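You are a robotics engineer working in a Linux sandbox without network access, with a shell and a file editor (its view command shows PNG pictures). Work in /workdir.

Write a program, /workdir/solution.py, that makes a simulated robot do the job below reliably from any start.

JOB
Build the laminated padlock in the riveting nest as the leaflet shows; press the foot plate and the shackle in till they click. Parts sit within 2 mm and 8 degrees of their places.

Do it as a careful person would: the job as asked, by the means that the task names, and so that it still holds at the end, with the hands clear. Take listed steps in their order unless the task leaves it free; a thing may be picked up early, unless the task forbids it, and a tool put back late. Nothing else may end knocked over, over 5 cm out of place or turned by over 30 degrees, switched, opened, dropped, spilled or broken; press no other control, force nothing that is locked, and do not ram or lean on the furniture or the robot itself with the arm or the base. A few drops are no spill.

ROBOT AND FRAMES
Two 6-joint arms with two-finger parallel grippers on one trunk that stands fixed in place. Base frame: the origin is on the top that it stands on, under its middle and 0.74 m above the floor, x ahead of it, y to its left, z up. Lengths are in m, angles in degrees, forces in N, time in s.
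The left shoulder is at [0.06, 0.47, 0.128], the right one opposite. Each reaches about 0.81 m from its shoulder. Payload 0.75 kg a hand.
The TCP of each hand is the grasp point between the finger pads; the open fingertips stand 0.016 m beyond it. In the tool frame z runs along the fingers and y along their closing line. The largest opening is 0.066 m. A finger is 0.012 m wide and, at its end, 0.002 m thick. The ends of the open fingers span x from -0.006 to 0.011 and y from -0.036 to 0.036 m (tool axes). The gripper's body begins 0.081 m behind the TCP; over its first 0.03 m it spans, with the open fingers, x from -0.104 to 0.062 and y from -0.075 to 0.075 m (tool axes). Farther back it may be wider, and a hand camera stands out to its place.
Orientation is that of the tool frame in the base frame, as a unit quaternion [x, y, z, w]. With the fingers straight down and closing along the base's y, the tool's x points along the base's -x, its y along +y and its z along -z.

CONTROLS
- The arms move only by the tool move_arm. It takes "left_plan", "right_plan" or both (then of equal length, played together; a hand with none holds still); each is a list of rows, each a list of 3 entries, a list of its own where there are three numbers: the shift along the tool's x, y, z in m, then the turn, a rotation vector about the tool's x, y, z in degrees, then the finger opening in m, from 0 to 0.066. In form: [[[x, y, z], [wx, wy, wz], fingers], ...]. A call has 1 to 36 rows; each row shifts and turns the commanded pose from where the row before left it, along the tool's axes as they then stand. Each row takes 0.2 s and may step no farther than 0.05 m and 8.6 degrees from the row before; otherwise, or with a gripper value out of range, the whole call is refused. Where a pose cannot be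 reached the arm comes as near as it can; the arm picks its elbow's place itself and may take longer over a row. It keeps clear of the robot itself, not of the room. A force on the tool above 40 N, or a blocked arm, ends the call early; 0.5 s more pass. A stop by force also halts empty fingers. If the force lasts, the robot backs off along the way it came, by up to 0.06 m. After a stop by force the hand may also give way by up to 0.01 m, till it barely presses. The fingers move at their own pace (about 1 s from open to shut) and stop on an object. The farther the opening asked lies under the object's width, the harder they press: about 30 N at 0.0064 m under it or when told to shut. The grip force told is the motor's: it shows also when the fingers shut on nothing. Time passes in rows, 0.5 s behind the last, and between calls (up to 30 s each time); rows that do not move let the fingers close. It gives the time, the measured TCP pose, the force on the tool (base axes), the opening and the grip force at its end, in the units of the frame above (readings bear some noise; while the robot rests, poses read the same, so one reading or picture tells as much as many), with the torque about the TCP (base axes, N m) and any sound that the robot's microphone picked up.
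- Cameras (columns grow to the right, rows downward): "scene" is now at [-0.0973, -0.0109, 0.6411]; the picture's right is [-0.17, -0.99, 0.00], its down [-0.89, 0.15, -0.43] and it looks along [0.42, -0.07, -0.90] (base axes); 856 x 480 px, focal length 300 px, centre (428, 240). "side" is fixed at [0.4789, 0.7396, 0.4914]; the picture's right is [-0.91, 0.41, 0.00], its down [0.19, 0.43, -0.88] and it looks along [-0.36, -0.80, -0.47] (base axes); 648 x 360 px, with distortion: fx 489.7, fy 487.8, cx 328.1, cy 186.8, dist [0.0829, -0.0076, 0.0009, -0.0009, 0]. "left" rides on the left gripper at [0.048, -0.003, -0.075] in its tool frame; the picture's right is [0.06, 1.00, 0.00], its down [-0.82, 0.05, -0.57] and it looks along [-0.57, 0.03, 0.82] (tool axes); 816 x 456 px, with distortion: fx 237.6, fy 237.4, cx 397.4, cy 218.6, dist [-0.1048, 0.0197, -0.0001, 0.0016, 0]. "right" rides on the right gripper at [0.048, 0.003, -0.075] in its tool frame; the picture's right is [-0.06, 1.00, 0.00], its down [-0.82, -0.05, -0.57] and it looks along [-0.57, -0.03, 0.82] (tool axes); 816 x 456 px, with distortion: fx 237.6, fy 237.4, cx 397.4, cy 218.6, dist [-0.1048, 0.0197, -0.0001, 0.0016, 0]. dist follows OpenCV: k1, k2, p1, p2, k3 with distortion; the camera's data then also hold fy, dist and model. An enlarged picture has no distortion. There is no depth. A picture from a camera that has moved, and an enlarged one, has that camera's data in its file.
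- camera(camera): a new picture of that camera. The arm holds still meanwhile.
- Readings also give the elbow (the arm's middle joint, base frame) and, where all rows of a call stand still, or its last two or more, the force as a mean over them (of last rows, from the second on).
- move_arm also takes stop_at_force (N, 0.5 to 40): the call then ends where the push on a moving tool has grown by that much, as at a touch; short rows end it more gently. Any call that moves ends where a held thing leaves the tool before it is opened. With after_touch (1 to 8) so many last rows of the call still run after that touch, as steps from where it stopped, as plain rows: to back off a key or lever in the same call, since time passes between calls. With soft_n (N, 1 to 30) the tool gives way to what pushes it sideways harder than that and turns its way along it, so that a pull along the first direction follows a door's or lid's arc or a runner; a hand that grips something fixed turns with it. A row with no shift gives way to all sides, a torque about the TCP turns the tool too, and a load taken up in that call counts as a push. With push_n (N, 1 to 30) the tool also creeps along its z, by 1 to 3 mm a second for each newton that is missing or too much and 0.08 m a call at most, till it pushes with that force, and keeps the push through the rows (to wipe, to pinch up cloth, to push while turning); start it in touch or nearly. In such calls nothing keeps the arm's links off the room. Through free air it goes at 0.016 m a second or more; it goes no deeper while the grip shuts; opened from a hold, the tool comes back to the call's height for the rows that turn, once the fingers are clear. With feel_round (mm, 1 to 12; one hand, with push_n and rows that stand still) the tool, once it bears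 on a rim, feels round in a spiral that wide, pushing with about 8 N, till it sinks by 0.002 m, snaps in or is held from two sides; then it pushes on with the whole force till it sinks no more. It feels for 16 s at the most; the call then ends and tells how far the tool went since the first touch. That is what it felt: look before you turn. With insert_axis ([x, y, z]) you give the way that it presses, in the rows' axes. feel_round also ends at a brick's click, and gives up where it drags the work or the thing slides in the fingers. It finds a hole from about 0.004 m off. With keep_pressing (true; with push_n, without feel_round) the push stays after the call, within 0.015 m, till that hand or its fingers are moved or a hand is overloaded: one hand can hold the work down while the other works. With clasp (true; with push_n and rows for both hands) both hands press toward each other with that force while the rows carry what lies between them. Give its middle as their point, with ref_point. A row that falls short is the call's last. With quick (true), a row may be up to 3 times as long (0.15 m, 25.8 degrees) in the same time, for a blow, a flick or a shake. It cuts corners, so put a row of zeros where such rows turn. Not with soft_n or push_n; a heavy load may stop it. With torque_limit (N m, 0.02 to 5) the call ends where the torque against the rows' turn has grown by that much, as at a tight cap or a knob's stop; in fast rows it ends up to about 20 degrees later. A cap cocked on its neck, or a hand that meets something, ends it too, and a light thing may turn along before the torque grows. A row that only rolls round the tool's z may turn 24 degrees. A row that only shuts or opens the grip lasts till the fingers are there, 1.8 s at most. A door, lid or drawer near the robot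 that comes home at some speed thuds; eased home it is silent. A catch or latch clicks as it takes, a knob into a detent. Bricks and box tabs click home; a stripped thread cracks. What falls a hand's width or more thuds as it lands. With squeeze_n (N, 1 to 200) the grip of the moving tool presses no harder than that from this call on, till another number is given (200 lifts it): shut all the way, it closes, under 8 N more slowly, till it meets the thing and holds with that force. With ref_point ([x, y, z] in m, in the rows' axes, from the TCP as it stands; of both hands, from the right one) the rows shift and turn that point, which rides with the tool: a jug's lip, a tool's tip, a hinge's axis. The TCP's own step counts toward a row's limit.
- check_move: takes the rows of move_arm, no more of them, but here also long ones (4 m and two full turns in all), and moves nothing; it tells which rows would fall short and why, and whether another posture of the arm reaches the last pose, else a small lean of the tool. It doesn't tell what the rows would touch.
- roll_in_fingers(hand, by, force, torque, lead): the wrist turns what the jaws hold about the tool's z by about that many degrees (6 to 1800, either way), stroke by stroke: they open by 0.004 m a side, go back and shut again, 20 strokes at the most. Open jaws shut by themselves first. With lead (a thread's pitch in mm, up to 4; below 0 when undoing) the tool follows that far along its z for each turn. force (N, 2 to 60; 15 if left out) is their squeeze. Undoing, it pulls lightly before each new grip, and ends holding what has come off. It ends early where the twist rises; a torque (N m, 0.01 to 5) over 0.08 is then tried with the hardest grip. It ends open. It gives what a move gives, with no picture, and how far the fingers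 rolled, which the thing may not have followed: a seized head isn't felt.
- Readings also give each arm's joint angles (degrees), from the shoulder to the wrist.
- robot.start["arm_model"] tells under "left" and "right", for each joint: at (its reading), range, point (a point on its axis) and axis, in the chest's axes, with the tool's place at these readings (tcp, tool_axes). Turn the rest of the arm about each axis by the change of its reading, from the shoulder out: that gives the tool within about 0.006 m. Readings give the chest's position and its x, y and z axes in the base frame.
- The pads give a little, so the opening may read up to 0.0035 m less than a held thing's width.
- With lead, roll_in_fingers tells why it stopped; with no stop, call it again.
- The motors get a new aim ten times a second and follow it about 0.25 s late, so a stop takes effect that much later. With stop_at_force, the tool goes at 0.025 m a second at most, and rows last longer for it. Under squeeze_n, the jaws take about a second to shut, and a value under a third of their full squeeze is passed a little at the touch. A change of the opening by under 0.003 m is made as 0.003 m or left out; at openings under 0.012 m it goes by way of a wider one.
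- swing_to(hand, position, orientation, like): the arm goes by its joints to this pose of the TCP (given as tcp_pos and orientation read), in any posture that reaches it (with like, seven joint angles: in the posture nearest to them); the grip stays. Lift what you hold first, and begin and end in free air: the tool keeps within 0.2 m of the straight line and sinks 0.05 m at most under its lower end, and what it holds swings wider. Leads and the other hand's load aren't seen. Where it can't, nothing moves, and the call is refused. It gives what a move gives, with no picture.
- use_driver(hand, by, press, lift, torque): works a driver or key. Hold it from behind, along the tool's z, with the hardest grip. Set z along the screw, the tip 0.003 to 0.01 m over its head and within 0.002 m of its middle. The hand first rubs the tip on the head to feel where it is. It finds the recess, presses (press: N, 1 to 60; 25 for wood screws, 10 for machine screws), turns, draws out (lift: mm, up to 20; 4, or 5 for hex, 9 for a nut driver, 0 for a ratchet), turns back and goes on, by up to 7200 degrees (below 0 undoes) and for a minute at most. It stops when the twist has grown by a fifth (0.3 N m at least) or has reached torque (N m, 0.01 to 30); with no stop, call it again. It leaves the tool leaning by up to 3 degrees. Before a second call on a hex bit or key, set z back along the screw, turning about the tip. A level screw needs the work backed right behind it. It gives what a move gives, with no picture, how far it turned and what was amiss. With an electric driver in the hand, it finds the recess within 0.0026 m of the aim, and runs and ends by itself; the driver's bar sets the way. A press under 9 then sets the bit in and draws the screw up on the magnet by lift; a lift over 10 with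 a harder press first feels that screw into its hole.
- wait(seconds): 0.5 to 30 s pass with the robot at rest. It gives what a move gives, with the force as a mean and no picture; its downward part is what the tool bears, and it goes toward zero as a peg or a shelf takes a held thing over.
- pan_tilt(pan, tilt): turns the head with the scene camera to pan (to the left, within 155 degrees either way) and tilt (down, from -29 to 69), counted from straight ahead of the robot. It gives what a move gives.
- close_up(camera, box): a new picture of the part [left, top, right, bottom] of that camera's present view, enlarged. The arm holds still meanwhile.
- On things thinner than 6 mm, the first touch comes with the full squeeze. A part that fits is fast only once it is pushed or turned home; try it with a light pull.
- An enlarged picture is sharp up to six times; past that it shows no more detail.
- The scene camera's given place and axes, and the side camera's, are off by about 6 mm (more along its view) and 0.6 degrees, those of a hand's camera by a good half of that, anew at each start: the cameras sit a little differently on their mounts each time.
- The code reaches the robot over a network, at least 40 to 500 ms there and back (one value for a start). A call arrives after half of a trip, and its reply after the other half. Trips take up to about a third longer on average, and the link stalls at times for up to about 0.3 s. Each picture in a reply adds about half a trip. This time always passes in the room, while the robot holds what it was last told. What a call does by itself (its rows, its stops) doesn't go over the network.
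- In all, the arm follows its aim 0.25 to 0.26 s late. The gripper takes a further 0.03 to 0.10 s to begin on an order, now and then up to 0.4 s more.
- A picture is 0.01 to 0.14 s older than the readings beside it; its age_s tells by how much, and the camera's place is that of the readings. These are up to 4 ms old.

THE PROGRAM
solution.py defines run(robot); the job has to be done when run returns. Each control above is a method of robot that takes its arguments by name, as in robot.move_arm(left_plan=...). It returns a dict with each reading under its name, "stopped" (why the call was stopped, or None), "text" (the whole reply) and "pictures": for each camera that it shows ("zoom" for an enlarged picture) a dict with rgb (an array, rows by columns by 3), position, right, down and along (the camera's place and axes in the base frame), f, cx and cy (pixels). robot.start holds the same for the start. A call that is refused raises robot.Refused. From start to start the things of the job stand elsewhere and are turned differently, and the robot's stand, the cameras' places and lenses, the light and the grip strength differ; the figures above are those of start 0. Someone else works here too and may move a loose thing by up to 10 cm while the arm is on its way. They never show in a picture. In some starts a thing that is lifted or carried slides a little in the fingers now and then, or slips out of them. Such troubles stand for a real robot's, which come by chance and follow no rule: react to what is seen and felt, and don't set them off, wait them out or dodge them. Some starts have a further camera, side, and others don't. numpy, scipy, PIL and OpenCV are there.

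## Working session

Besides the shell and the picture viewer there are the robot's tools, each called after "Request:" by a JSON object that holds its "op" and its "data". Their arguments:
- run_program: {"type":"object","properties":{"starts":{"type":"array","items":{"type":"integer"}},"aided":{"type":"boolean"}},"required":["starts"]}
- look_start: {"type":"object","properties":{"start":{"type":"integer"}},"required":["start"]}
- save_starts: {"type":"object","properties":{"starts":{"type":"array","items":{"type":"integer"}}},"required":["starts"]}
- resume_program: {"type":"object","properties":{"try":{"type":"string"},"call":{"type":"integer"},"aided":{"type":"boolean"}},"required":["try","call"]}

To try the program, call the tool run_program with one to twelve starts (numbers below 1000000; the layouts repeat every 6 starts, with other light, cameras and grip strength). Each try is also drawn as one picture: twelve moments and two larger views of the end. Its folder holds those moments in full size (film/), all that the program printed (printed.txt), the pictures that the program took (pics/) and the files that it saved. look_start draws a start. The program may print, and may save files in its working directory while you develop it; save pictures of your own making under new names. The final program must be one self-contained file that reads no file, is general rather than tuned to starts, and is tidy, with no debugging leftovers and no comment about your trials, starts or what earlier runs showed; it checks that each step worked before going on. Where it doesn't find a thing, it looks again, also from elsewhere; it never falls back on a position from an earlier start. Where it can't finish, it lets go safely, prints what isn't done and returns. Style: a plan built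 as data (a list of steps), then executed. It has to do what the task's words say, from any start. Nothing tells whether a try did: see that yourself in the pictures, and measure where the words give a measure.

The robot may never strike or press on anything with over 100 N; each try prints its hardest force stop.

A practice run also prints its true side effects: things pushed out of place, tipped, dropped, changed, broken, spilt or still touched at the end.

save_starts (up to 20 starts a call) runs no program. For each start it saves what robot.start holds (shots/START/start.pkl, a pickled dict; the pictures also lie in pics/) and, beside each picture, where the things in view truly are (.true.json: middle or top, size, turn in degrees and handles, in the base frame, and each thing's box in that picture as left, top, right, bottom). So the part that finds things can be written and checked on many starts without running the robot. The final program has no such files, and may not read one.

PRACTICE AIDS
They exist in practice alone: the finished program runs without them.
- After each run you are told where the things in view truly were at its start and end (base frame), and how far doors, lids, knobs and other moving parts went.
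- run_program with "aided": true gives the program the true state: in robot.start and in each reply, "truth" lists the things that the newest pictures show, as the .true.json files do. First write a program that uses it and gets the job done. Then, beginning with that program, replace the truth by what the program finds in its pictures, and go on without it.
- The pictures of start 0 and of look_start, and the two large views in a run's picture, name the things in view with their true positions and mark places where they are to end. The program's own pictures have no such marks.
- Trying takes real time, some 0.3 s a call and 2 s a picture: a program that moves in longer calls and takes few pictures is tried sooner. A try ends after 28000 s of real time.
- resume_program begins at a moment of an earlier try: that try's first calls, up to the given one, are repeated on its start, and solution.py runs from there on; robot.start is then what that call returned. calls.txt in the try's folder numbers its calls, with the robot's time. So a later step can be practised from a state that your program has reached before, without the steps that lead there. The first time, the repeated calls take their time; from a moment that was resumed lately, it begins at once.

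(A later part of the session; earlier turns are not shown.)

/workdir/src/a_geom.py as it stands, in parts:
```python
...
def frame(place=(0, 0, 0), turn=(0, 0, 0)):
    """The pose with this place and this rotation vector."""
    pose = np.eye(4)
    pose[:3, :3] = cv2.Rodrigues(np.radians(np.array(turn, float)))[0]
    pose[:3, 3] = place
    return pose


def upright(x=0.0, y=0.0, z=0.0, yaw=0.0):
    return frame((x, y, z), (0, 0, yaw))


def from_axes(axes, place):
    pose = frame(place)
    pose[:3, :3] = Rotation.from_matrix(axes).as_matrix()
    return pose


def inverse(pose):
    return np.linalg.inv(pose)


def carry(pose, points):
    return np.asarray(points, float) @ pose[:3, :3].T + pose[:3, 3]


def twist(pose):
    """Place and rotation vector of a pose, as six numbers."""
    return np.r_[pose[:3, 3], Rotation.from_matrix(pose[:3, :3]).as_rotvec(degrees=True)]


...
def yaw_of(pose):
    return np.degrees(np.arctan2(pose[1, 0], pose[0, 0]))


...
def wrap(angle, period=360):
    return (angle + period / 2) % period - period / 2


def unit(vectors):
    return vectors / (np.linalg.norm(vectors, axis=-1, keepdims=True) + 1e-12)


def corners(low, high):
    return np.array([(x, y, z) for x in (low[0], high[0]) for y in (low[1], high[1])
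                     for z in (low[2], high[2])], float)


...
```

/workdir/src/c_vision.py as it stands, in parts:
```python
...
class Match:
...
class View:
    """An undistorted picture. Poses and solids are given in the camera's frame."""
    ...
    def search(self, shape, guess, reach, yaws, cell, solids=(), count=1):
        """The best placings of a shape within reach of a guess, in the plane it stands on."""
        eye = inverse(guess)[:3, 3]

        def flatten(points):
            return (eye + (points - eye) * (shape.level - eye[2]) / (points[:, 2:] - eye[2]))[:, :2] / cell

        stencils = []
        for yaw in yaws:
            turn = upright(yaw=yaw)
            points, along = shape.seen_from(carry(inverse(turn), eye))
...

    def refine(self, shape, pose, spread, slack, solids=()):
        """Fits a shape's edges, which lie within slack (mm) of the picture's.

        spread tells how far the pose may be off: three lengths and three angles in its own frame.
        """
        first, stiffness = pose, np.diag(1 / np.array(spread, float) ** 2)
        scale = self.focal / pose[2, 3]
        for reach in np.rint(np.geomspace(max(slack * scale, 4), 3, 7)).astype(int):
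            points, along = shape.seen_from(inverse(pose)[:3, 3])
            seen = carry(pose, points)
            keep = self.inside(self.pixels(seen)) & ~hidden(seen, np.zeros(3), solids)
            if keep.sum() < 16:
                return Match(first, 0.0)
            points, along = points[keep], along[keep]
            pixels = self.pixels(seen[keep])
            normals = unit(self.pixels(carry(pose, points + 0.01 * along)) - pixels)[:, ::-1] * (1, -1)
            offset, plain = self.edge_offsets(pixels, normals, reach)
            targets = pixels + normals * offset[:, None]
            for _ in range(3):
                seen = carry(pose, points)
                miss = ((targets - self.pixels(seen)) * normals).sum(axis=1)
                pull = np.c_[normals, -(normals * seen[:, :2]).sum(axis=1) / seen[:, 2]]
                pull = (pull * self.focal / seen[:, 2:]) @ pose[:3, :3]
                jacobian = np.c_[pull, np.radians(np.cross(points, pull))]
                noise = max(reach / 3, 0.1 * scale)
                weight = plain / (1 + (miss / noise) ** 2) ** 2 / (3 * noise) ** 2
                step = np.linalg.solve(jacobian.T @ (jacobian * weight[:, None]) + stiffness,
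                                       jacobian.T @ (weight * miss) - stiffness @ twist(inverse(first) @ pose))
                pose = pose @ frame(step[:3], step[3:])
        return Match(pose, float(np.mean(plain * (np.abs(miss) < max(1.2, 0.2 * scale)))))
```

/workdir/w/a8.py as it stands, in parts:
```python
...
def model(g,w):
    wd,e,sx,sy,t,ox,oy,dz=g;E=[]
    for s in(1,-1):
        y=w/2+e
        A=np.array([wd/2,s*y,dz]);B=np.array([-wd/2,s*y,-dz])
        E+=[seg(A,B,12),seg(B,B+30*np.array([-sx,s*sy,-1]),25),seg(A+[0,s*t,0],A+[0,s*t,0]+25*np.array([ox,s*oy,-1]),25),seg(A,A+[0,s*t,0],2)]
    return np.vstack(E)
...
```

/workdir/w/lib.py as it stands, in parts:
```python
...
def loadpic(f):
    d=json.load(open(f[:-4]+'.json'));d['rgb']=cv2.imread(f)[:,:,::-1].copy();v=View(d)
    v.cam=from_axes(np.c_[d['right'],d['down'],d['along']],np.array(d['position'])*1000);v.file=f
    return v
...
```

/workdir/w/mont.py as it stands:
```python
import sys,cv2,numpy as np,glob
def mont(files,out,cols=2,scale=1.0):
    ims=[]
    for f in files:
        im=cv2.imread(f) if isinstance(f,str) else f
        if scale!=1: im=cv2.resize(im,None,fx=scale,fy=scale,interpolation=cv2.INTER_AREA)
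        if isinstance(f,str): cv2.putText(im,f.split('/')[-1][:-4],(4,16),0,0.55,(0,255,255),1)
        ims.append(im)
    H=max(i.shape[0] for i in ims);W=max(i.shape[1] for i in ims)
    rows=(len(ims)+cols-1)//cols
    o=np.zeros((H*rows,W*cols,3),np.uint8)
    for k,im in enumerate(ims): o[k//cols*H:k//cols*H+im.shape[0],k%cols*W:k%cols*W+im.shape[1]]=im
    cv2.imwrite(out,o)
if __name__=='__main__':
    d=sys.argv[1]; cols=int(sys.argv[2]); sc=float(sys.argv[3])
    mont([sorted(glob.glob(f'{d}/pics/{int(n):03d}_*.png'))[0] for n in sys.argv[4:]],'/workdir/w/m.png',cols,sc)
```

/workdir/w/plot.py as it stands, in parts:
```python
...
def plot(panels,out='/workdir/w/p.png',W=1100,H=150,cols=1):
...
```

View /workdir/w/m.png

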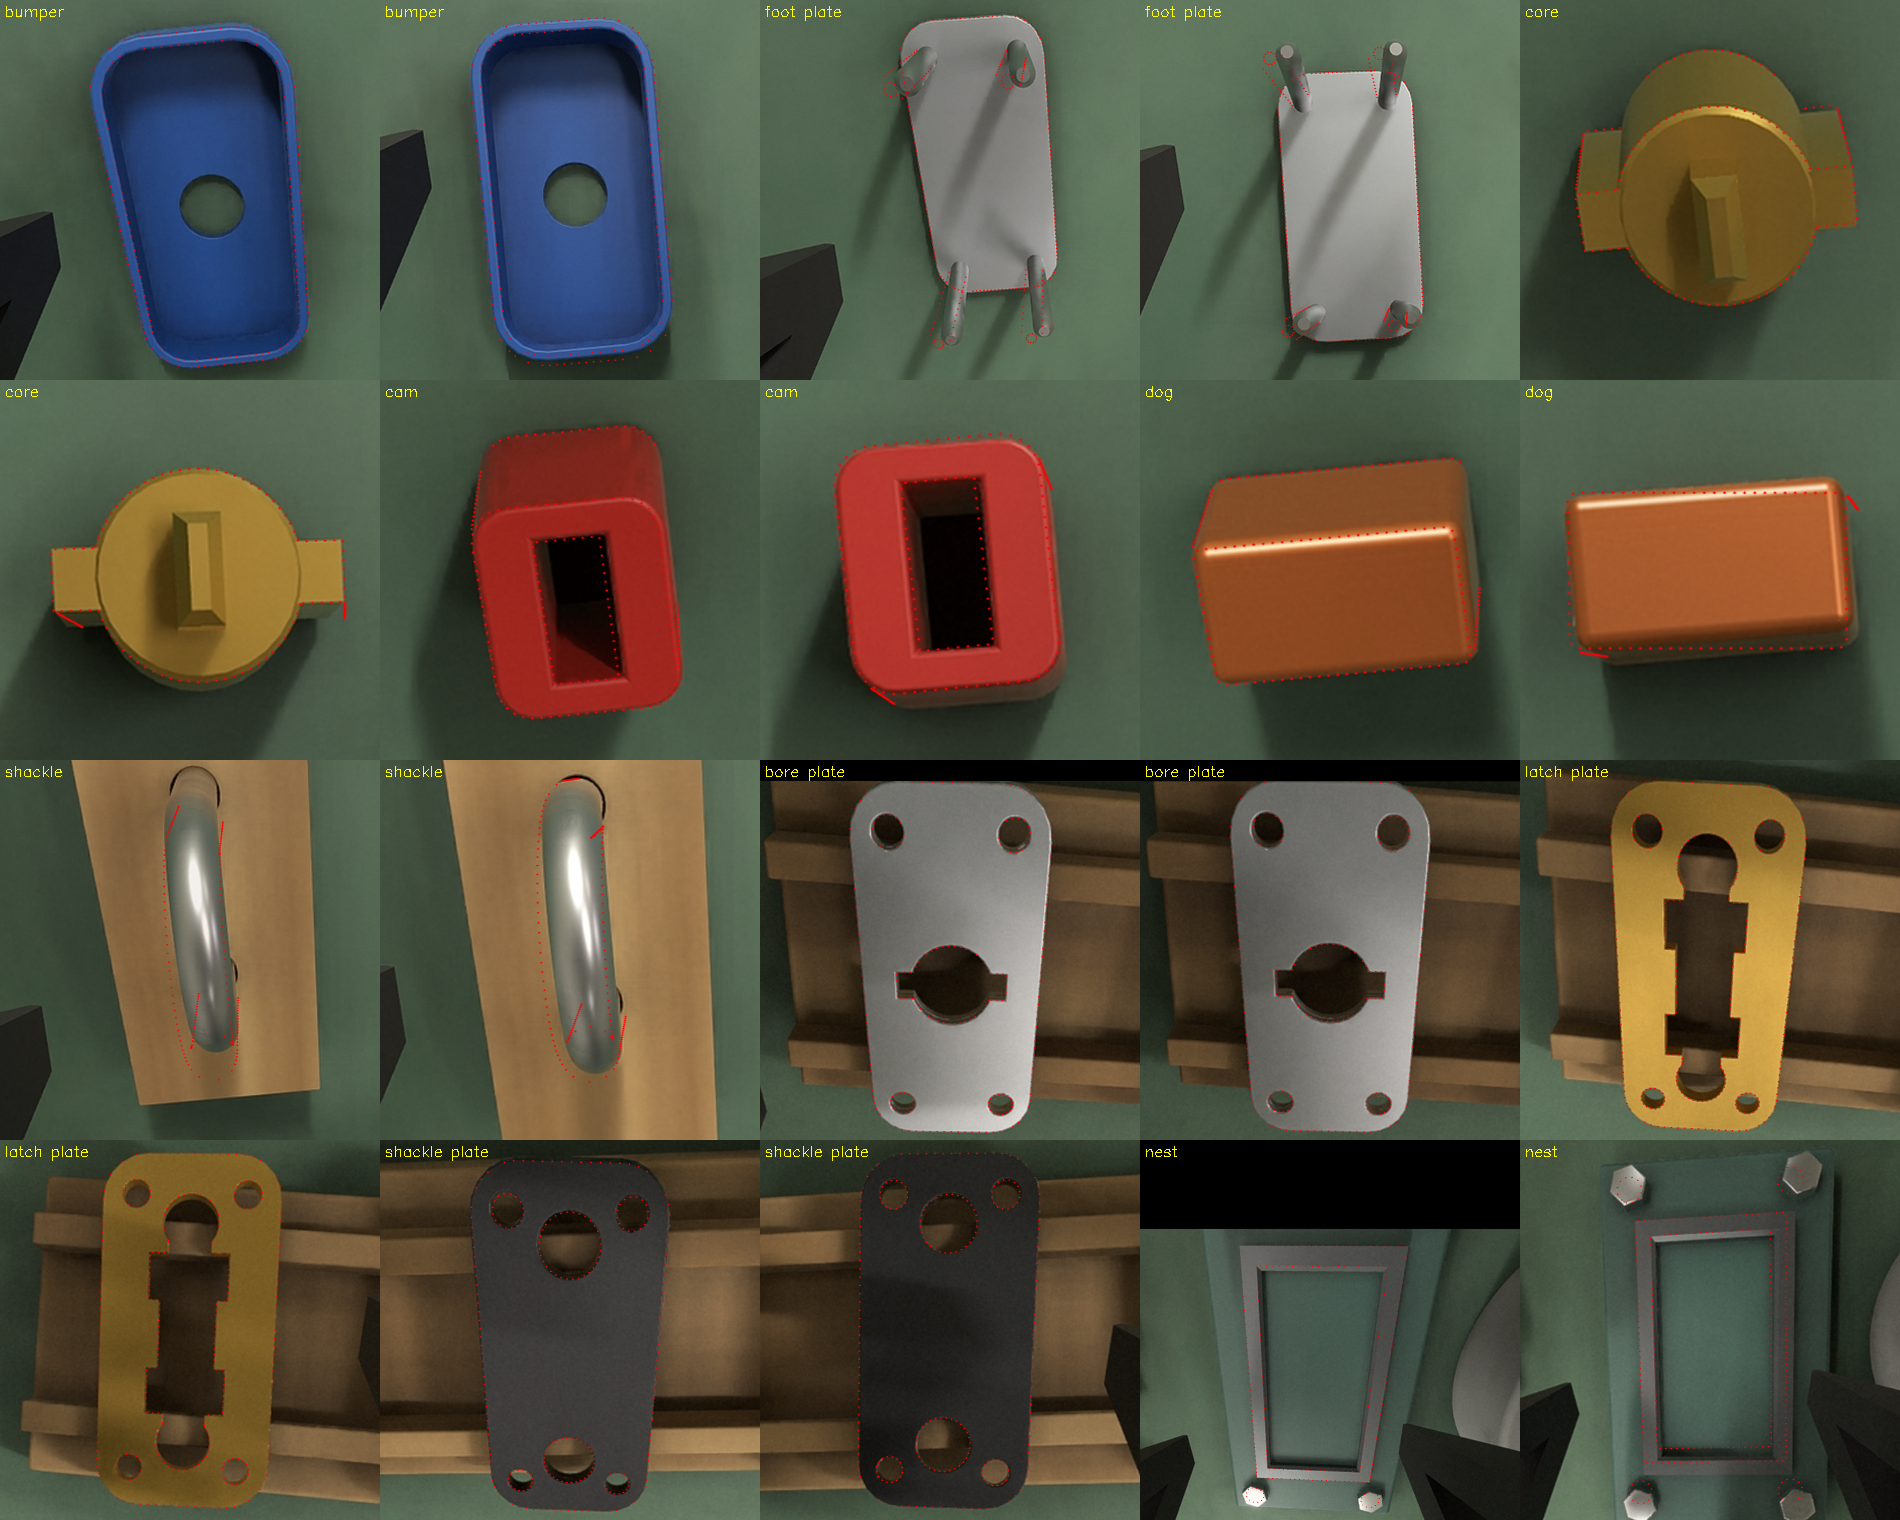

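```bash
cd /workdir && python3 - <<'EOF'
s=open('src/c_vision.py').read()
s=s.replace('''    def refine(self, shape, pose, spread, slack, solids=()):
        """Fits a shape's edges, which lie within slack (mm) of the picture's.

        spread tells how far the pose may be off: three lengths and three angles in its own frame.
        """
        first, stiffness = pose, np.diag(1 / np.array(spread, float) ** 2)
        scale = self.focal / pose[2, 3]
''','''    def fit(self, shape, guess, spread, solids=(), tries=24):
        """The best fit of a shape's edges near a guess.

        spread tells how far the guess may be off: three lengths and three angles in its own frame.
        """
        dice, middle = np.random.default_rng(0), np.array([0, 0, shape.level])
        ray = unit(inverse(guess)[:3, 3] - middle)
        best = Match(guess, 0.0)
        for k in range(tries):
            chance = dice.normal(size=6) * spread * (0.7 if k else 0)
            start = guess @ frame(middle + ray * chance[2] + np.r_[np.clip(chance[:2], -0.6, 0.6), 0], chance[3:])
            match = self.refine(shape, start @ frame(-middle), guess, spread, (2.5, 1.2, 0.7)[k % 3], solids)
            best = max(best, match, key=lambda found: found.score)
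        return best

    def refine(self, shape, pose, guess, spread, slack, solids):
        """Draws a shape's edges onto those of the picture that lie within slack of them."""
        stiffness = np.diag(1 / np.array(spread, float) ** 2)
        scale = self.focal / pose[2, 3]
''').replace('Match(first, 0.0)','Match(guess, 0.0)').replace('inverse(first)','inverse(guess)')
s=s.replace('''        return Match(pose, float(np.mean(plain * (np.abs(miss) < max(1.2, 0.2 * scale)))))
''','''        strain = np.sum((twist(inverse(guess) @ pose) / spread) ** 2)
        return Match(pose, float(np.mean(plain * np.exp(-(miss / max(1.3, 0.25 * scale)) ** 2)) - 0.003 * strain))
''')
open('src/c_vision.py','w').write(s)
EOF
cat > src/d_arm.py <<'EOF'
# ---------------------------------------------------------------- the robot

HAND = frame((2.5, 0, 16), (180, 0, 0))     # the hand's frame in the tool's
WIDE = 66.0


class Link:
    """The robot with its latest readings."""

    def __init__(self, robot):
        self.robot, self.state, self.clicks = robot, dict(robot.start), 0

    def call(self, control, **arguments):
        reply = getattr(self.robot, control)(**arguments)
        self.state.update(reply)
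        self.clicks += "click" in reply["text"]
        return reply

    def close_up(self, camera, lens, points):
        """An enlarged picture that takes in these points of the camera's frame."""
        matrix = np.array([[lens["f"], 0, lens["cx"]], [0, lens.get("fy", lens["f"]), lens["cy"]], [0, 0, 1]])
        bent = np.array(lens.get("dist", np.zeros(5)), float)
        pixels = cv2.projectPoints(points, np.zeros(3), np.zeros(3), matrix, bent)[0][:, 0]
        size = np.array(lens["rgb"].shape[1::-1], float) - 1
        half = size / 2 * np.clip((np.ptp(pixels, axis=0) / size).max(), 1 / 6, 0.95)
        middle = np.clip((pixels.min(axis=0) + pixels.max(axis=0)) / 2, half, size - half)
        box = np.maximum(np.r_[middle - half, middle + half], 0).tolist()
        return self.call("close_up", camera=camera, box=box)["pictures"]["zoom"]


def camera_pose(picture):
    return from_axes(np.c_[picture["right"], picture["down"], picture["along"]],
                     1000 * np.array(picture["position"]))


class Chain:
    """Where an arm's six joints put its hand."""
    JOINTS = [0, 1, 3, 4, 5, 6]

    def __init__(self, model, chest):
        self.home = np.array(model["at"])[self.JOINTS]
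        self.points = 1000 * (np.array(model["point"])[self.JOINTS] + chest)
        self.axes = unit(np.array(model["axis"])[self.JOINTS])
        self.hand = from_axes(np.array(model["tool_axes"]).T, 1000 * (np.array(model["tcp"]) + chest)) @ HAND

    def pose_and_rates(self, angles):
        pose, axes, points = np.eye(4), [], []
        for axis, point, turn in zip(self.axes, self.points, angles - self.home):
            axes.append(pose[:3, :3] @ axis)
            points.append(carry(pose, point))
            joint = frame(turn=axis * turn)
            joint[:3, 3] = point - joint[:3, :3] @ point
            pose = pose @ joint
        pose = pose @ self.hand
        return pose, np.c_[np.radians(np.cross(axes, pose[:3, 3] - points)), axes].T

    def pose(self, angles):
        return self.pose_and_rates(angles)[0]

    def solve(self, goal, angles):
        for _ in range(40):
            pose, rates = self.pose_and_rates(angles)
            step = np.linalg.solve(rates.T @ rates + 1e-4 * np.eye(6), rates.T @ gap(pose, goal))
            angles = angles + step / max(1, np.abs(step).max() / 20)
            if np.abs(step).max() < 1e-4:
                break
        return angles

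    def polar(self, pose):
        """Bearing, distance and height of a pose, seen from the shoulder."""
        x, y = pose[:2, 3] - self.points[0, :2]
        return np.array([np.degrees(np.arctan2(y, x)), np.hypot(x, y), pose[2, 3]])


class Arm:
    """One arm with its camera.

    Its joints sag, and stick till their aim is some way ahead of them. The arm keeps track of
    both, and of what its joint readings are off by, so that moves are given as true poses.
    """
    STILL = np.array([0.02, 0.04, 0.04, 0.1, 0.05, 0.15])    # smaller joint moves are left out

    def __init__(self, link, name):
        self.link, self.name = link, name
        self.chain = Chain(link.state["arm_model"][name], np.array(link.state["chest position"]))
        self.lens = link.state["pictures"][name]
        self.mount = inverse(self.reading()) @ camera_pose(self.lens)
        self.offset = np.zeros(6)
        self.opening = WIDE
        self.lead = np.zeros(6)
        self.aim = self.angles() - self.give(self.angles())[0]

    def reading(self):
        state = self.link.state
        return from_axes(Rotation.from_quat(state[self.name + "_orientation"]).as_matrix(),
                         1000 * np.array(state[self.name + "_tcp_pos"])) @ HAND

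    def angles(self):
        return self.chain.solve(self.reading(), np.array(self.link.state[self.name + "_joint angles"])[Chain.JOINTS])

    def pose(self):
        return self.chain.pose(self.angles() + self.offset)

    def width(self):
        return 1000 * self.link.state[self.name + "_opening"]

    def give(self, angles):
        """How far each joint sags, and how far its aim has to be ahead before it moves."""
        load = -self.chain.pose_and_rates(angles)[1][2]
        sag = load * (0, 0.125, 0.09, 0, 0, 0)
        return sag, np.array([0.17, 0.05, 0.05, 0.12, 0.15, 0.2]) + 0.6 * np.abs(sag)

    def solve(self, goal):
        bearing = self.chain.polar(goal)[0]
        return self.chain.solve(goal, np.array([bearing, 10, 100, 0, 70, wrap(bearing + 180 - yaw_of(goal))]))

    def route(self, goal, pace):
        """Joint readings on the way to a goal: round the shoulder, easing in and out."""
        start, end = self.angles() + self.offset, self.solve(goal)
        here = self.chain.pose(start)
        polar = np.array([self.chain.polar(here), self.chain.polar(goal)])
        length = max(np.linalg.norm(gap(here, goal)[:3]), np.radians(np.ptp(polar[:, 0])) * polar[:, 1].max())
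        count = int(1.5 * max(length / pace, np.linalg.norm(gap(here, goal)[3:]) / 7, np.abs(end - start).max() / 9)) + 1
        way = []
        for share in np.linspace(0, 1, count + 1):
            share = share * share * (3 - 2 * share)
            angles = start + share * (end - start)
            bearing, distance, height = polar[0] + share * (polar[1] - polar[0])
            pose = self.chain.pose(angles)
            pose[:3, 3] = self.chain.points[0] * (1, 1, 0) + carry(upright(yaw=bearing), (distance, 0, height))
            way.append(self.chain.solve(pose, angles) - self.offset)
        return np.array(way)

    def play(self, aims, **options):
        """Sends joint aims as rows. Tells why the robot stopped, if it did."""
        tool, rows = self.chain.pose(self.aim) @ inverse(HAND), []
        for aim in aims:
            goal = self.chain.pose(aim) @ inverse(HAND)
            whole = twist(inverse(tool) @ goal)
            count = int(max(np.linalg.norm(whole[:3]) / 48, np.linalg.norm(whole[3:]) / 8.4)) + 1
            for left in range(count, 0, -1):
                step = twist(inverse(tool) @ goal) / left
                rows.append([(step[:3] / 1000).tolist(), step[3:].tolist(), self.opening / 1000])
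                tool = tool @ frame(step[:3], step[3:])
        self.aim = aims[-1]
        for first in range(0, len(rows), 36):
            stopped = self.link.call("move_arm", **{self.name + "_plan": rows[first:first + 36]}, **options)["stopped"]
            if stopped:
                return stopped
        return None

    def move(self, goal, pace=40):
        """Moves through free air to a pose."""
        way = self.route(goal, pace)
        heading = np.sign(np.diff(way, axis=0)) * (np.ptp(way, axis=0) > self.STILL)
        aims = []
        for angles, sense in zip(way, np.vstack([heading[:1], heading])):
            sag, slack = self.give(angles)
            aims.append(angles - sag + self.lead + sense * slack)
        stopped = self.play(aims)
        angles = self.angles()
        if stopped:
            self.aim = angles - self.give(angles)[0] + self.lead
        else:
            self.lead += (way[-1] - angles) * np.abs(heading[-1]) * np.clip(0.5 + np.ptp(way, axis=0) / 10, 0, 0.9)
        return stopped

    def settle(self, goal, within=(1, 1, 1), tries=6, pace=40):
        """Moves to a pose, and corrects till it is within these distances along the hand's axes."""
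        for _ in range(tries):
            if self.move(goal, pace):
                return False
            miss = np.abs(twist(inverse(goal) @ self.pose()))
            if np.all(miss[:3] < within) and miss[3:].max() < 0.7:
                return True
        return False

    def grip(self, opening, **options):
        self.opening = float(np.clip(opening, 0, WIDE))
        self.play([self.aim], **options)

    def look(self, points):
        """A close-up of points given in the base frame, and the pose of the camera."""
        camera = self.pose() @ self.mount
        view = View(self.link.close_up(self.name, self.lens, carry(inverse(camera), points)))
        return view, self.pose() @ self.mount


EOF
cat > w/dev.py <<'EOF'
# ---- development hooks
import pickle, time
LOG=[]
np.set_printoptions(precision=2,suppress=True,linewidth=200)
_call=Link.call
NP=[0]
def call(self,control,**kw):
    r=_call(self,control,**kw)
    if r['pictures']: NP[0]+=1
    LOG.append(dict(t='call',control=control,kw={k:v for k,v in kw.items() if not k.endswith('_plan')},npic=NP[0],r={k:v for k,v in r.items() if k not in('pictures','text') and (k!='truth' or r['pictures'])},text=r['text'] if r['stopped'] or 'sound' in r['text'] or len(kw)>1 and control=='move_arm' else None))
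    if r['stopped']: print('STOPPED',ncalls(),r['stopped'])
    return r
Link.call=call
def ncalls(): return sum(l['t']=='call' for l in LOG)
_move=Arm.move
def move(self,goal,*a,**kw):
    q0=self.angles();lead=self.lead.copy()
    r=_move(self,goal,*a,**kw)
    LOG.append(dict(t='move',arm=self.name,q0=q0,goal=self.solve(goal)-self.offset,q=self.angles(),aim=self.aim.copy(),lead=lead,miss=twist(inverse(goal)@self.pose()),stopped=r,n=ncalls()))
    return r
Arm.move=move
def note(t,**kw): LOG.append(dict(t=t,npic=NP[0],n=ncalls(),**kw))
def save(robot): pickle.dump(dict(log=LOG,start={k:v for k,v in robot.start.items() if k!='pictures'},lens={c:{k:v for k,v in p.items() if k!='rgb'} for c,p in robot.start['pictures'].items()}),open('log.pkl','wb'))
def truth_parts(things):
    out=[]
    for t in things:
        k=t['name'].replace('padlock ','').replace('riveted ','').replace('locking ','')
        if k in SHAPES:
            c=np.array(t['centre'])*1000
            out.append((k,upright(c[0],c[1],t['foot_top_z'][0]*1000,t['yaw'])))
    return out
EOF
cat > w/e10.py <<'EOF'
NESTX={0:108,1:108,2:143,3:200,4:108,5:105}
def run(robot):
    link=Link(robot);A={h:Arm(link,h) for h in('left','right')}
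    parts=truth_parts(robot.start['truth'])
    b=[p for k,p in parts if k=='bumper'][0]
    nx=200 if b[1,3]<0 else 143 if abs(b[0,3]-120)<15 else 108
    nest=upright(nx,10,0,90)
    try:
        park={h:upright(300,s*470,200,180) for h,s in(('left',1),('right',-1))}
        for h in A: A[h].settle(park[h],(3,3,3))
        lens=robot.start['pictures']['scene'];cam=camera_pose(lens)
        for x in(50,270):
            for y in(-220,220):
                link.close_up('scene',lens,carry(inverse(cam),corners((x-140,y-240,0),(x+140,y+240,30))))
                note('scene')
        for h,a in A.items():
            for w in(66,30,66):
                a.grip(w);a.grip(w)
                a.look(carry(a.pose(),corners((-15,-45,-5),(10,45,20))));note('fingers',arm=h,w=a.width(),mount=a.mount,q=a.angles())
        for h,a in A.items():
            s=1 if h=='left' else -1
            def shot(kind,P,G):
                ok=a.settle(G,(2,2,2),3)
                a.look(carry(P,SHAPES[kind].box(14 if kind=='nest' else 24)));note('shot',arm=h,kind=kind,P=P,q=a.angles(),mount=a.mount,ok=ok)
            for dx,dy,z,yaw,tx,ty in((0,0,130,0,0,0),(20,30,100,0,0,0),(50,0,100,0,0,0),(20,-30,100,0,0,0),(20,20,70,0,0,0),(40,0,110,40,0,0),(40,0,110,-40,0,0),(40,0,110,-85,0,0),(40,0,110,85,0,0),(30,0,110,0,0,20),(30,0,110,0,0,-20),(50,0,110,0,18,0),(50,0,110,0,-10,0)):
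                G=upright(nx+dx,10+s*dy,z,s*90+yaw)@frame(turn=(tx*s,ty,0))@upright(x=25)
                shot('nest',nest,G)
            mine=[(k,P) for k,P in parts if (P[1,3]*s>-80) and SHAPES[k].size[0]>60]
            for k,P in mine[::1 if len(mine)<6 else 2]:
                bearing,dist,_=a.chain.polar(P)
                if dist<190: continue
                yaw=bearing+180+wrap(yaw_of(P)-bearing-180,180)
                shot(k,P,upright(P[0,3],P[1,3],120,yaw)@upright(x=30))
                shot(k,P,upright(P[0,3],P[1,3],75,yaw)@upright(x=10))
                a.move(upright(P[0,3],P[1,3],120,yaw))
            a.settle(park[h],(3,3,3))
    finally: save(robot)
EOF
cat > mk.sh <<'EOF'
#!/bin/bash
# usage: mk.sh file...   (library + dev hooks + experiment)
cd /workdir; cat src/[a-e]_*.py w/dev.py "$@" > solution.py; python3 -c "import ast;ast.parse(open('solution.py').read())"
EOF
chmod +x mk.sh; ./mk.sh w/e10.py; python3 - <<'EOF'
import sys;sys.path.insert(0,'/workdir/w')
from lib import *
import time
st=pickle.load(open('/workdir/shots/0/start.pkl','rb'))
class R: start=st
l=Link(R);a=Arm(l,'left');b=Arm(l,'right')
print(a.angles(),a.pose(),a.mount,a.give(a.angles()))
t=time.time();w=b.route(upright(108,12,100,-90),40);print(time.time()-t);print(w[::4],b.give(w[-1]))
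print(a.route(upright(300,470,200,180),40)[-1], a.solve(upright(-13,369,10,0)))
EOF
```

```text
[30.54  7.17 83.97  0.03 89.83 30.27] [[ -1.    -0.     0.01 395.88]
 [  0.    -1.    -0.01 270.14]
 [  0.01  -0.01   1.   196.74]
 [  0.     0.     0.     1.  ]] [[ 0.06 -0.82 -0.57 45.13]
 [-1.   -0.05 -0.04  2.69]
 [ 0.    0.58 -0.82 89.86]
 [ 0.    0.    0.    1.  ]] (array([ 0.  ,  0.85,  0.46, -0.  , -0.  ,  0.  ]), array([0.17, 0.56, 0.33, 0.12, 0.15, 0.2 ]))
0.015763044357299805
[[ 54.36  28.91  51.67   0.12 100.5   53.88]
 [ 57.47  28.36  54.5    0.11  98.11  47.67]
 [ 64.9   27.52  60.41   0.08  92.78  32.89]
 [ 73.78  27.18  66.36   0.04  86.86  15.26]
 [ 81.23  27.34  70.64   0.01  82.17   0.5 ]
 [ 84.35  27.52  72.27  -0.01  80.25  -5.69]] (array([-0.  ,  1.06,  0.46,  0.  , -0.  ,  0.  ]), array([0.17, 0.68, 0.33, 0.12, 0.15, 0.2 ]))
[ -0.03 -22.   114.45  -0.    87.6   -0.07] [-233.17  -31.68  160.72   -0.05   50.99  -53.19]
```

```bash
cd /workdir && python3 - <<'EOF'
s=open('src/d_arm.py').read()
s=s.replace('''        return self.chain.solve(goal, np.array([bearing, 10, 100, 0, 70, wrap(bearing + 180 - yaw_of(goal))]))
''','''        waist, roll = np.sign(self.chain.axes[[0, 5], 2]) * (bearing, wrap(yaw_of(goal) - bearing - 180))
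        return self.chain.solve(goal, np.array([waist, 10, 100, 0, 70, roll]))
''')
open('src/d_arm.py','w').write(s)
EOF
./mk.sh w/e10.py; python3 - <<'EOF'
import sys;sys.path.insert(0,'/workdir/w')
from lib import *
st=pickle.load(open('/workdir/shots/0/start.pkl','rb'))
class R: start=st
l=Link(R);a=Arm(l,'left');b=Arm(l,'right')
print(a.chain.axes, a.solve(upright(-13,369,10,0)),a.solve(upright(108,12,100,175)),b.solve(upright(108,12,100,-175)))
EOF
```

```text
[[ 0.    0.   -1.  ]
 [ 0.51  0.86  0.  ]
 [ 0.51  0.86  0.  ]
 [-0.86  0.51  0.02]
 [ 0.51  0.86 -0.  ]
 [ 0.01 -0.01  1.  ]] [126.83 -31.68 160.72  -0.05  50.99 -53.19] [83.7  22.22 80.8   0.04 76.99 78.65] [84.02 27.08 72.99  0.04 79.94 78.97]
```

Request:
{"op": "run_program", "data": {"starts": [0,2,3,7], "aided": true}}

```text
start 0: the program ran to its end; ended at 230 s after 147 calls; force stops 0; side effects: none; picture: runs/014_start0/film.png
truly, at the start (base frame, m): padlock bumper middle [0.198, 0.227, 0.006], turned 78.0 degrees; bore plate middle [0.025, -0.305, 0.02], turned 175.0 degrees; bore plate middle [0.034, -0.244, 0.02], turned 170.0 degrees; bore plate middle [0.043, -0.182, 0.02], turned 173.0 degrees; bore plate middle [0.052, -0.121, 0.02], turned 169.0 degrees; latch plate middle [0.26, -0.254, 0.02], turned -167.0 degrees; latch plate middle [0.25, -0.193, 0.02], turned -172.0 degrees; latch plate middle [0.24, -0.132, 0.02], turned -169.0 degrees; shackle plate middle [0.229, -0.071, 0.02], turned -173.0 degrees; shackle plate middle [0.219, -0.01, 0.02], turned -167.0 degrees; padlock core middle [0.198, 0.064, 0.011], turned 108.0 degrees; padlock cam middle [0.106, 0.221, 0.006], turned 103.0 degrees; locking dog middle [0.159, 0.305, 0.006], turned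 73.0 degrees; locking dog middle [0.028, 0.297, 0.006], turned 61.0 degrees; riveted foot plate middle [0.304, 0.237, 0.022], turned 111.0 degrees; padlock shackle middle [0.025, 0.144, 0.043], turned 77.0 degrees
truly, at the end (base frame, m): padlock bumper middle [0.198, 0.227, 0.006], turned 78.0 degrees; bore plate middle [0.025, -0.305, 0.02], turned 175.0 degrees; bore plate middle [0.034, -0.244, 0.02], turned 170.0 degrees; bore plate middle [0.043, -0.182, 0.02], turned 173.0 degrees; bore plate middle [0.052, -0.121, 0.02], turned 169.0 degrees; latch plate middle [0.26, -0.254, 0.02], turned -167.0 degrees; latch plate middle [0.25, -0.193, 0.02], turned -172.0 degrees; latch plate middle [0.24, -0.132, 0.02], turned -169.0 degrees; shackle plate middle [0.229, -0.071, 0.02], turned -173.0 degrees; shackle plate middle [0.219, -0.01, 0.02], turned -167.0 degrees; padlock core middle [0.198, 0.064, 0.011], turned 108.0 degrees; padlock cam middle [0.106, 0.221, 0.006], turned 103.0 degrees; locking dog middle [0.159, 0.305, 0.006], turned 73.0 degrees; locking dog middle [0.028, 0.297, 0.006], turned 61.0 degrees; riveted foot plate middle [0.304, 0.237, 0.022], turned 111.0 degrees; padlock shackle middle [0.025, 0.144, 0.043], turned 77.0 degrees

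start 2: the program ran to its end; ended at 214 s after 143 calls; force stops 0; side effects: none; picture: runs/014_start2/film.png
truly, at the start (base frame, m): padlock bumper middle [0.133, 0.219, 0.006], turned 98.0 degrees; bore plate middle [0.064, -0.29, 0.02], turned -175.0 degrees; bore plate middle [0.062, -0.228, 0.02], turned 180.0 degrees; bore plate middle [0.06, -0.166, 0.02], turned -177.0 degrees; bore plate middle [0.058, -0.104, 0.02], turned 179.0 degrees; latch plate middle [0.297, -0.214, 0.02], turned -168.0 degrees; latch plate middle [0.287, -0.152, 0.02], turned -173.0 degrees; latch plate middle [0.277, -0.091, 0.02], turned -170.0 degrees; shackle plate middle [0.267, -0.03, 0.02], turned -174.0 degrees; shackle plate middle [0.257, 0.031, 0.02], turned -168.0 degrees; padlock core middle [0.26, 0.101, 0.011], turned 120.0 degrees; padlock cam middle [0.259, 0.23, 0.006], turned 105.0 degrees; locking dog middle [0.178, 0.323, 0.006], turned 46.0 degrees; locking dog middle [0.258, 0.306, 0.006], turned 121.0 degrees; riveted foot plate middle [0.345, 0.295, 0.022], turned 101.0 degrees; padlock shackle middle [0.003, 0.201, 0.043], turned 74.0 degrees
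truly, at the end (base frame, m): padlock bumper middle [0.133, 0.219, 0.006], turned 98.0 degrees; bore plate middle [0.064, -0.29, 0.02], turned -175.0 degrees; bore plate middle [0.062, -0.228, 0.02], turned 180.0 degrees; bore plate middle [0.06, -0.166, 0.02], turned -177.0 degrees; bore plate middle [0.058, -0.104, 0.02], turned 179.0 degrees; latch plate middle [0.297, -0.214, 0.02], turned -168.0 degrees; latch plate middle [0.287, -0.152, 0.02], turned -173.0 degrees; latch plate middle [0.277, -0.091, 0.02], turned -170.0 degrees; shackle plate middle [0.267, -0.03, 0.02], turned -174.0 degrees; shackle plate middle [0.257, 0.031, 0.02], turned -168.0 degrees; padlock core middle [0.26, 0.101, 0.011], turned 120.0 degrees; padlock cam middle [0.259, 0.23, 0.006], turned 105.0 degrees; locking dog middle [0.178, 0.323, 0.006], turned 46.0 degrees; locking dog middle [0.258, 0.306, 0.006], turned 121.0 degrees; riveted foot plate middle [0.345, 0.295, 0.022], turned 101.0 degrees; padlock shackle middle [0.003, 0.201, 0.043], turned 74.0 degrees

start 3: the program ran to its end; ended at 195 s after 120 calls; force stops 0; side effects: none; picture: runs/014_start3/film.png
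truly, at the start (base frame, m): padlock bumper middle [0.082, -0.101, 0.006], turned -102.0 degrees; bore plate middle [0.325, 0.225, 0.02], turned -2.0 degrees; bore plate middle [0.32, 0.164, 0.02], turned -7.0 degrees; bore plate middle [0.315, 0.102, 0.02], turned -4.0 degrees; bore plate middle [0.31, 0.04, 0.02], turned -8.0 degrees; latch plate middle [0.072, 0.332, 0.02], turned 0.0 degrees; latch plate middle [0.069, 0.27, 0.02], turned -5.0 degrees; latch plate middle [0.066, 0.208, 0.02], turned -2.0 degrees; shackle plate middle [0.063, 0.146, 0.02], turned -6.0 degrees; shackle plate middle [0.06, 0.084, 0.02], turned 0.0 degrees; padlock core middle [0.234, -0.131, 0.011], turned -106.0 degrees; padlock cam middle [0.272, -0.147, 0.006], turned -55.0 degrees; locking dog middle [0.114, -0.248, 0.006], turned -97.0 degrees; locking dog middle [0.155, -0.39, 0.006], turned -50.0 degrees; riveted foot plate middle [0.097, -0.315, 0.022], turned -62.0 degrees; padlock shackle middle [0.265, -0.286, 0.043], turned -112.0 degrees
truly, at the end (base frame, m): padlock bumper middle [0.082, -0.101, 0.006], turned -102.0 degrees; bore plate middle [0.325, 0.225, 0.02], turned -2.0 degrees; bore plate middle [0.32, 0.164, 0.02], turned -7.0 degrees; bore plate middle [0.315, 0.102, 0.02], turned -4.0 degrees; bore plate middle [0.31, 0.04, 0.02], turned -8.0 degrees; latch plate middle [0.072, 0.332, 0.02], turned 0.0 degrees; latch plate middle [0.069, 0.27, 0.02], turned -5.0 degrees; latch plate middle [0.066, 0.208, 0.02], turned -2.0 degrees; shackle plate middle [0.063, 0.146, 0.02], turned -6.0 degrees; shackle plate middle [0.06, 0.084, 0.02], turned 0.0 degrees; padlock core middle [0.234, -0.131, 0.011], turned -106.0 degrees; padlock cam middle [0.272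, -0.147, 0.006], turned -55.0 degrees; locking dog middle [0.114, -0.248, 0.006], turned -97.0 degrees; locking dog middle [0.155, -0.39, 0.006], turned -50.0 degrees; riveted foot plate middle [0.097, -0.315, 0.022], turned -62.0 degrees; padlock shackle middle [0.265, -0.286, 0.043], turned -112.0 degrees

start 7: the program ran to its end; ended at 202 s after 140 calls; force stops 0; side effects: none; picture: runs/014_start7/film.png
truly, at the start (base frame, m): padlock bumper middle [0.308, 0.133, 0.006], turned 97.0 degrees; bore plate middle [0.099, -0.313, 0.02], turned -151.0 degrees; bore plate middle [0.072, -0.258, 0.02], turned -156.0 degrees; bore plate middle [0.045, -0.202, 0.02], turned -153.0 degrees; bore plate middle [0.018, -0.146, 0.02], turned -157.0 degrees; latch plate middle [0.214, -0.29, 0.02], turned -172.0 degrees; latch plate middle [0.209, -0.228, 0.02], turned -177.0 degrees; latch plate middle [0.203, -0.166, 0.02], turned -174.0 degrees; shackle plate middle [0.198, -0.105, 0.02], turned -178.0 degrees; shackle plate middle [0.193, -0.043, 0.02], turned -172.0 degrees; padlock core middle [0.09, 0.154, 0.011], turned 92.0 degrees; padlock cam middle [0.212, 0.156, 0.006], turned 120.0 degrees; locking dog middle [0.078, 0.263, 0.006], turned 59.0 degrees; locking dog middle [0.193, 0.227, 0.006], turned 75.0 degrees; riveted foot plate middle [0.15, 0.253, 0.022], turned 87.0 degrees; padlock shackle middle [-0.002, 0.246, 0.043], turned 111.0 degrees
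truly, at the end (base frame, m): padlock bumper middle [0.308, 0.133, 0.006], turned 97.0 degrees; bore plate middle [0.099, -0.313, 0.02], turned -151.0 degrees; bore plate middle [0.072, -0.258, 0.02], turned -156.0 degrees; bore plate middle [0.045, -0.202, 0.02], turned -153.0 degrees; bore plate middle [0.018, -0.146, 0.02], turned -157.0 degrees; latch plate middle [0.214, -0.29, 0.02], turned -172.0 degrees; latch plate middle [0.209, -0.228, 0.02], turned -177.0 degrees; latch plate middle [0.203, -0.166, 0.02], turned -174.0 degrees; shackle plate middle [0.198, -0.105, 0.02], turned -178.0 degrees; shackle plate middle [0.193, -0.043, 0.02], turned -172.0 degrees; padlock core middle [0.09, 0.154, 0.011], turned 92.0 degrees; padlock cam middle [0.212, 0.156, 0.006], turned 120.0 degrees; locking dog middle [0.078, 0.263, 0.006], turned 59.0 degrees; locking dog middle [0.193, 0.227, 0.006], turned 75.0 degrees; riveted foot plate middle [0.15, 0.253, 0.022], turned 87.0 degrees; padlock shackle middle [-0.002, 0.246, 0.043], turned 111.0 degrees
```

```bash
cd /workdir && cat >> w/lib.py <<'EOF'
def getlog(run):
    d=pickle.load(open(run+'/log.pkl','rb'));d['files']=[f for f in sorted(glob.glob(run+'/pics/*.png'),key=lambda f:int(f.split('/')[-1].split('_')[0])) if '/000_' not in f]
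    class R: start=dict(d['start'],pictures={c:dict(p,rgb=np.zeros((456,816,3))) for c,p in d['lens'].items()})
    d['link']=Link(R);d['arms']={h:Arm(d['link'],h) for h in('left','right')}
    return d
def picof(d,l): return loadpic(d['files'][l['npic']-1])
EOF
cat > w/t2.py <<'EOF'
from lib import *
P=[]
D=[getlog(r) for r in sorted(glob.glob(sys.argv[1]))]
for j in range(6):
  for h in('left','right'):
    S=[]
    for d in D:
        a=d['arms'][h];L=[l for l in d['log'] if l['t']=='move' and l['arm']==h and not l['stopped']]
        X=[(abs(a.chain.pose_and_rates(l['q'])[1][2,j]) if j in(1,2) else np.log10(abs(l['goal']-l['q0'])[j])*np.sign(l['goal']-l['q0'])[j],(l['q']-l['aim'])[j]) for l in L if abs(l['goal']-l['q0'])[j]>1]
        S.append(tuple(np.array(X).T))
    P.append((f'{h} j{j}',S))
plot(P,W=440,H=260,cols=4)
for d in D[:2]:
    print(np.array([np.r_[l['n'],l['miss']] for l in d['log'] if l['t']=='move'])[:30].round(1).tolist())
EOF
python3 w/t2.py 'runs/014_*'
```

```text
[[1.0, -1.6, 1.8, 0.5, 0.1, 0.0, -0.1], [2.0, 1.2, -1.0, 1.8, 0.2, 0.0, -0.3], [25.0, 2.7, -2.8, -2.6, 0.2, -0.1, -0.2], [26.0, 0.3, 1.7, 1.1, 0.2, -0.0, 0.5], [28.0, -2.1, -1.7, 1.1, -0.0, -0.2, 0.3], [29.0, -0.6, 0.7, -2.0, 0.0, 0.0, -0.3], [30.0, 0.6, 0.0, -0.8, 0.1, 0.1, -0.2], [32.0, -0.3, -0.2, 0.9, 0.1, 0.1, 0.2], [34.0, 0.7, 4.4, 0.9, 0.1, 0.1, -0.3], [35.0, 1.2, -0.9, 0.1, 0.2, 0.0, 0.3], [37.0, -1.3, -0.3, -2.1, 0.0, -0.3, 0.2], [38.0, -0.3, 0.2, 0.1, -0.0, -0.2, -0.3], [40.0, -0.6, -1.3, 1.8, 0.2, 0.2, 0.5], [42.0, 0.6, 0.6, -0.2, 0.0, 0.1, -0.1], [44.0, 0.4, -0.5, -1.1, -0.1, 0.1, 0.2], [47.0, 1.3, 0.9, -1.7, 0.1, 0.0, -0.0], [49.0, -1.8, 0.2, 1.6, 0.0, 0.0, -0.2], [51.0, -0.1, -0.8, -2.1, 0.0, -0.2, 0.1], [52.0, -0.6, 0.3, -2.1, 0.2, -0.2, -0.0], [53.0, -0.4, 0.5, -1.3, 0.1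, -0.1, -0.0], [55.0, 0.2, -0.3, 2.7, -0.1, 0.1, -0.3], [56.0, -0.5, 1.5, -0.4, -0.3, 0.1, -0.3], [58.0, -0.7, 1.1, 0.1, 0.3, 0.1, 0.3], [60.0, 0.0, -1.3, -0.4, -0.4, 0.0, -0.1], [62.0, -2.7, 0.4, 0.7, -0.1, 0.1, -0.1], [63.0, 0.4, -0.2, -0.6, 0.2, -0.1, -0.1], [65.0, 4.3, 0.9, -2.8, 0.3, -0.4, 0.1], [66.0, -0.2, -1.1, 3.6, -0.0, -0.2, -0.0], [67.0, 0.8, -0.1, -4.9, -0.5, 0.1, -0.0], [68.0, -1.5, 0.8, 3.8, 0.7, -0.0, 0.3]]
[[1.0, 0.3, 0.9, 1.2, 0.1, -0.1, -0.1], [2.0, -1.6, -1.6, -0.8, 0.1, -0.1, -0.0], [25.0, 0.4, 0.3, -1.0, 0.1, -0.1, -0.1], [27.0, -1.4, -1.1, -0.7, 0.2, 0.0, 0.2], [29.0, 2.4, 1.1, -0.6, -0.0, 0.2, 0.2], [30.0, -1.0, -0.1, 0.2, -0.0, 0.2, 0.2], [32.0, -1.8, 2.6, 0.3, -0.0, 0.2, -0.2], [33.0, -0.2, -2.7, 0.8, 0.1, -0.1, -0.2], [34.0, -0.5, -1.5, 0.4, 0.1, -0.1, -0.3], [36.0, 0.6, 1.5, -0.6, 0.2, -0.4, 0.2], [38.0, 1.3, -1.1, 0.1, -0.1, -0.2, -0.1], [40.0, 0.4, -0.8, 0.7, 0.0, 0.1, 0.6], [42.0, 0.5, 1.0, -1.3, -0.3, -0.1, -0.3], [45.0, 1.5, 3.5, -0.5, 0.1, -0.3, -0.0], [46.0, 0.2, -0.2, -1.7, 0.0, -0.3, 0.5], [48.0, 0.2, -1.0, 2.4, -0.2, 0.1, -0.2], [49.0, 0.4, -0.1, 0.7, -0.1, -0.0, -0.2], [51.0, -0.4, 1.5, -3.1, 0.3, -0.3, 0.2], [52.0, -0.2, -0.1, -1.4, -0.1, -0.1, 0.2], [54.0, -0.8, -2.4, -0.8, -0.5, -0.5, -0.3], [55.0, -0.1, -0.4, 0.3, -0.0, 0.3, 0.0], [57.0, -0.9, 2.6, 2.3, 0.5, 0.2, 0.1], [58.0, 1.0, -1.6, 0.1, -0.1, 0.1, -0.1], [60.0, 0.1, -0.7, 0.5, -0.2, 0.1, -0.3], [62.0, 0.6, -1.5, 2.4, 0.1, 0.1, 0.3], [63.0, -0.5, -0.0, -1.8, 0.2, -0.3, 0.0], [65.0, 0.7, -0.1, -3.6, -0.0, -0.3, 0.1], [66.0, 2.4, -0.4, 2.1, 0.2, 0.1, 0.1], [67.0, 0.5, 0.9, -0.2, 0.1, -0.0, 0.1], [69.0, -1.2, -0.4, 1.1, 0.0, 0.1, -0.0]]
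```

View /workdir/w/p.png

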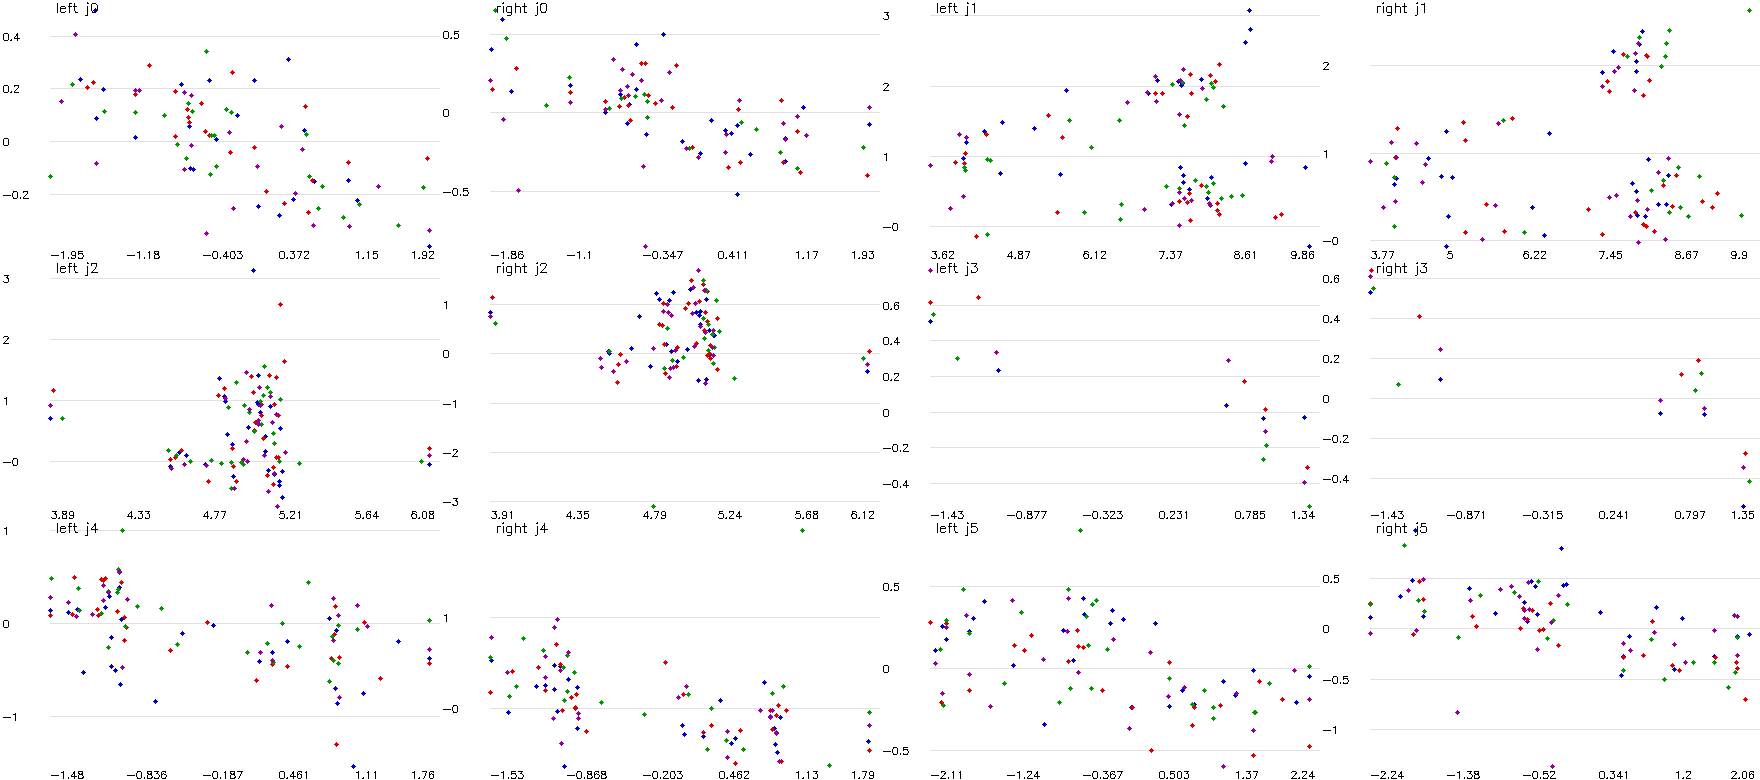

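```bash
cd /workdir && cat > w/e11.py <<'EOF'
def run(robot):
    link=Link(robot);a=Arm(link,'right')
    Arm(link,'left').move(upright(300,470,200,180))
    G=upright(130,0,100,-90);a.move(G@upright(z=40));a.move(G)
    def swing(P):
        T=P@inverse(HAND);t=link.state['clock']
        link.call('swing_to',hand='right',position=(T[:3,3]/1000).tolist(),orientation=Rotation.from_matrix(T[:3,:3]).as_quat().tolist())
    def rows(ds,**kw): link.call('move_arm',right_plan=[[(np.array(d)*(1,-1,-1)/1000).tolist(),[0,0,0],0.066] for d in ds],**kw)
    d=np.array([14.,8,14])
    def stat(tag,f,n=14):
        out=[];t=link.state['clock']
        for i in range(n): f();out.append(twist(inverse(G)@a.pose()))
        out=np.array(out);print(tag,'mean',out.mean(0),'std',out.std(0),'t %.1f'%((link.state['clock']-t)/n));note(tag,out=out)
    try:
        swing(G)
        stat('swing',lambda:(swing(G@frame(d)),swing(G)))
        stat('1row',lambda:(rows([d]),rows([-d])))
        stat('4row',lambda:(rows([d]),rows([-d/4]*4)))
        stat('16row',lambda:(rows([d]),rows([-d/16]*16)))
        stat('ease',lambda:(rows([d]),rows([-d*k for k in(.4,.3,.15,.08,.04,.02,.01)])))
        stat('4row+0',lambda:(rows([d]),rows([-d/4]*4+[d*0]*3)))
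        stat('force',lambda:(rows([d]),rows([-d/4]*4,stop_at_force=39)))
        stat('onecall',lambda:(rows([d/2,d/2,d*0,-d/2,-d/2])))
        swing(G@frame((0,-4,0)));swing(G)
        out=[]
        for i in range(40): swing(G@frame((0,0.15*i,0)));out.append(twist(inverse(G)@a.pose())[:3])
        print(np.array(out).T.round(1).tolist())
    finally: save(robot)
EOF
./mk.sh w/e11.py
```

```text
(no output)
```

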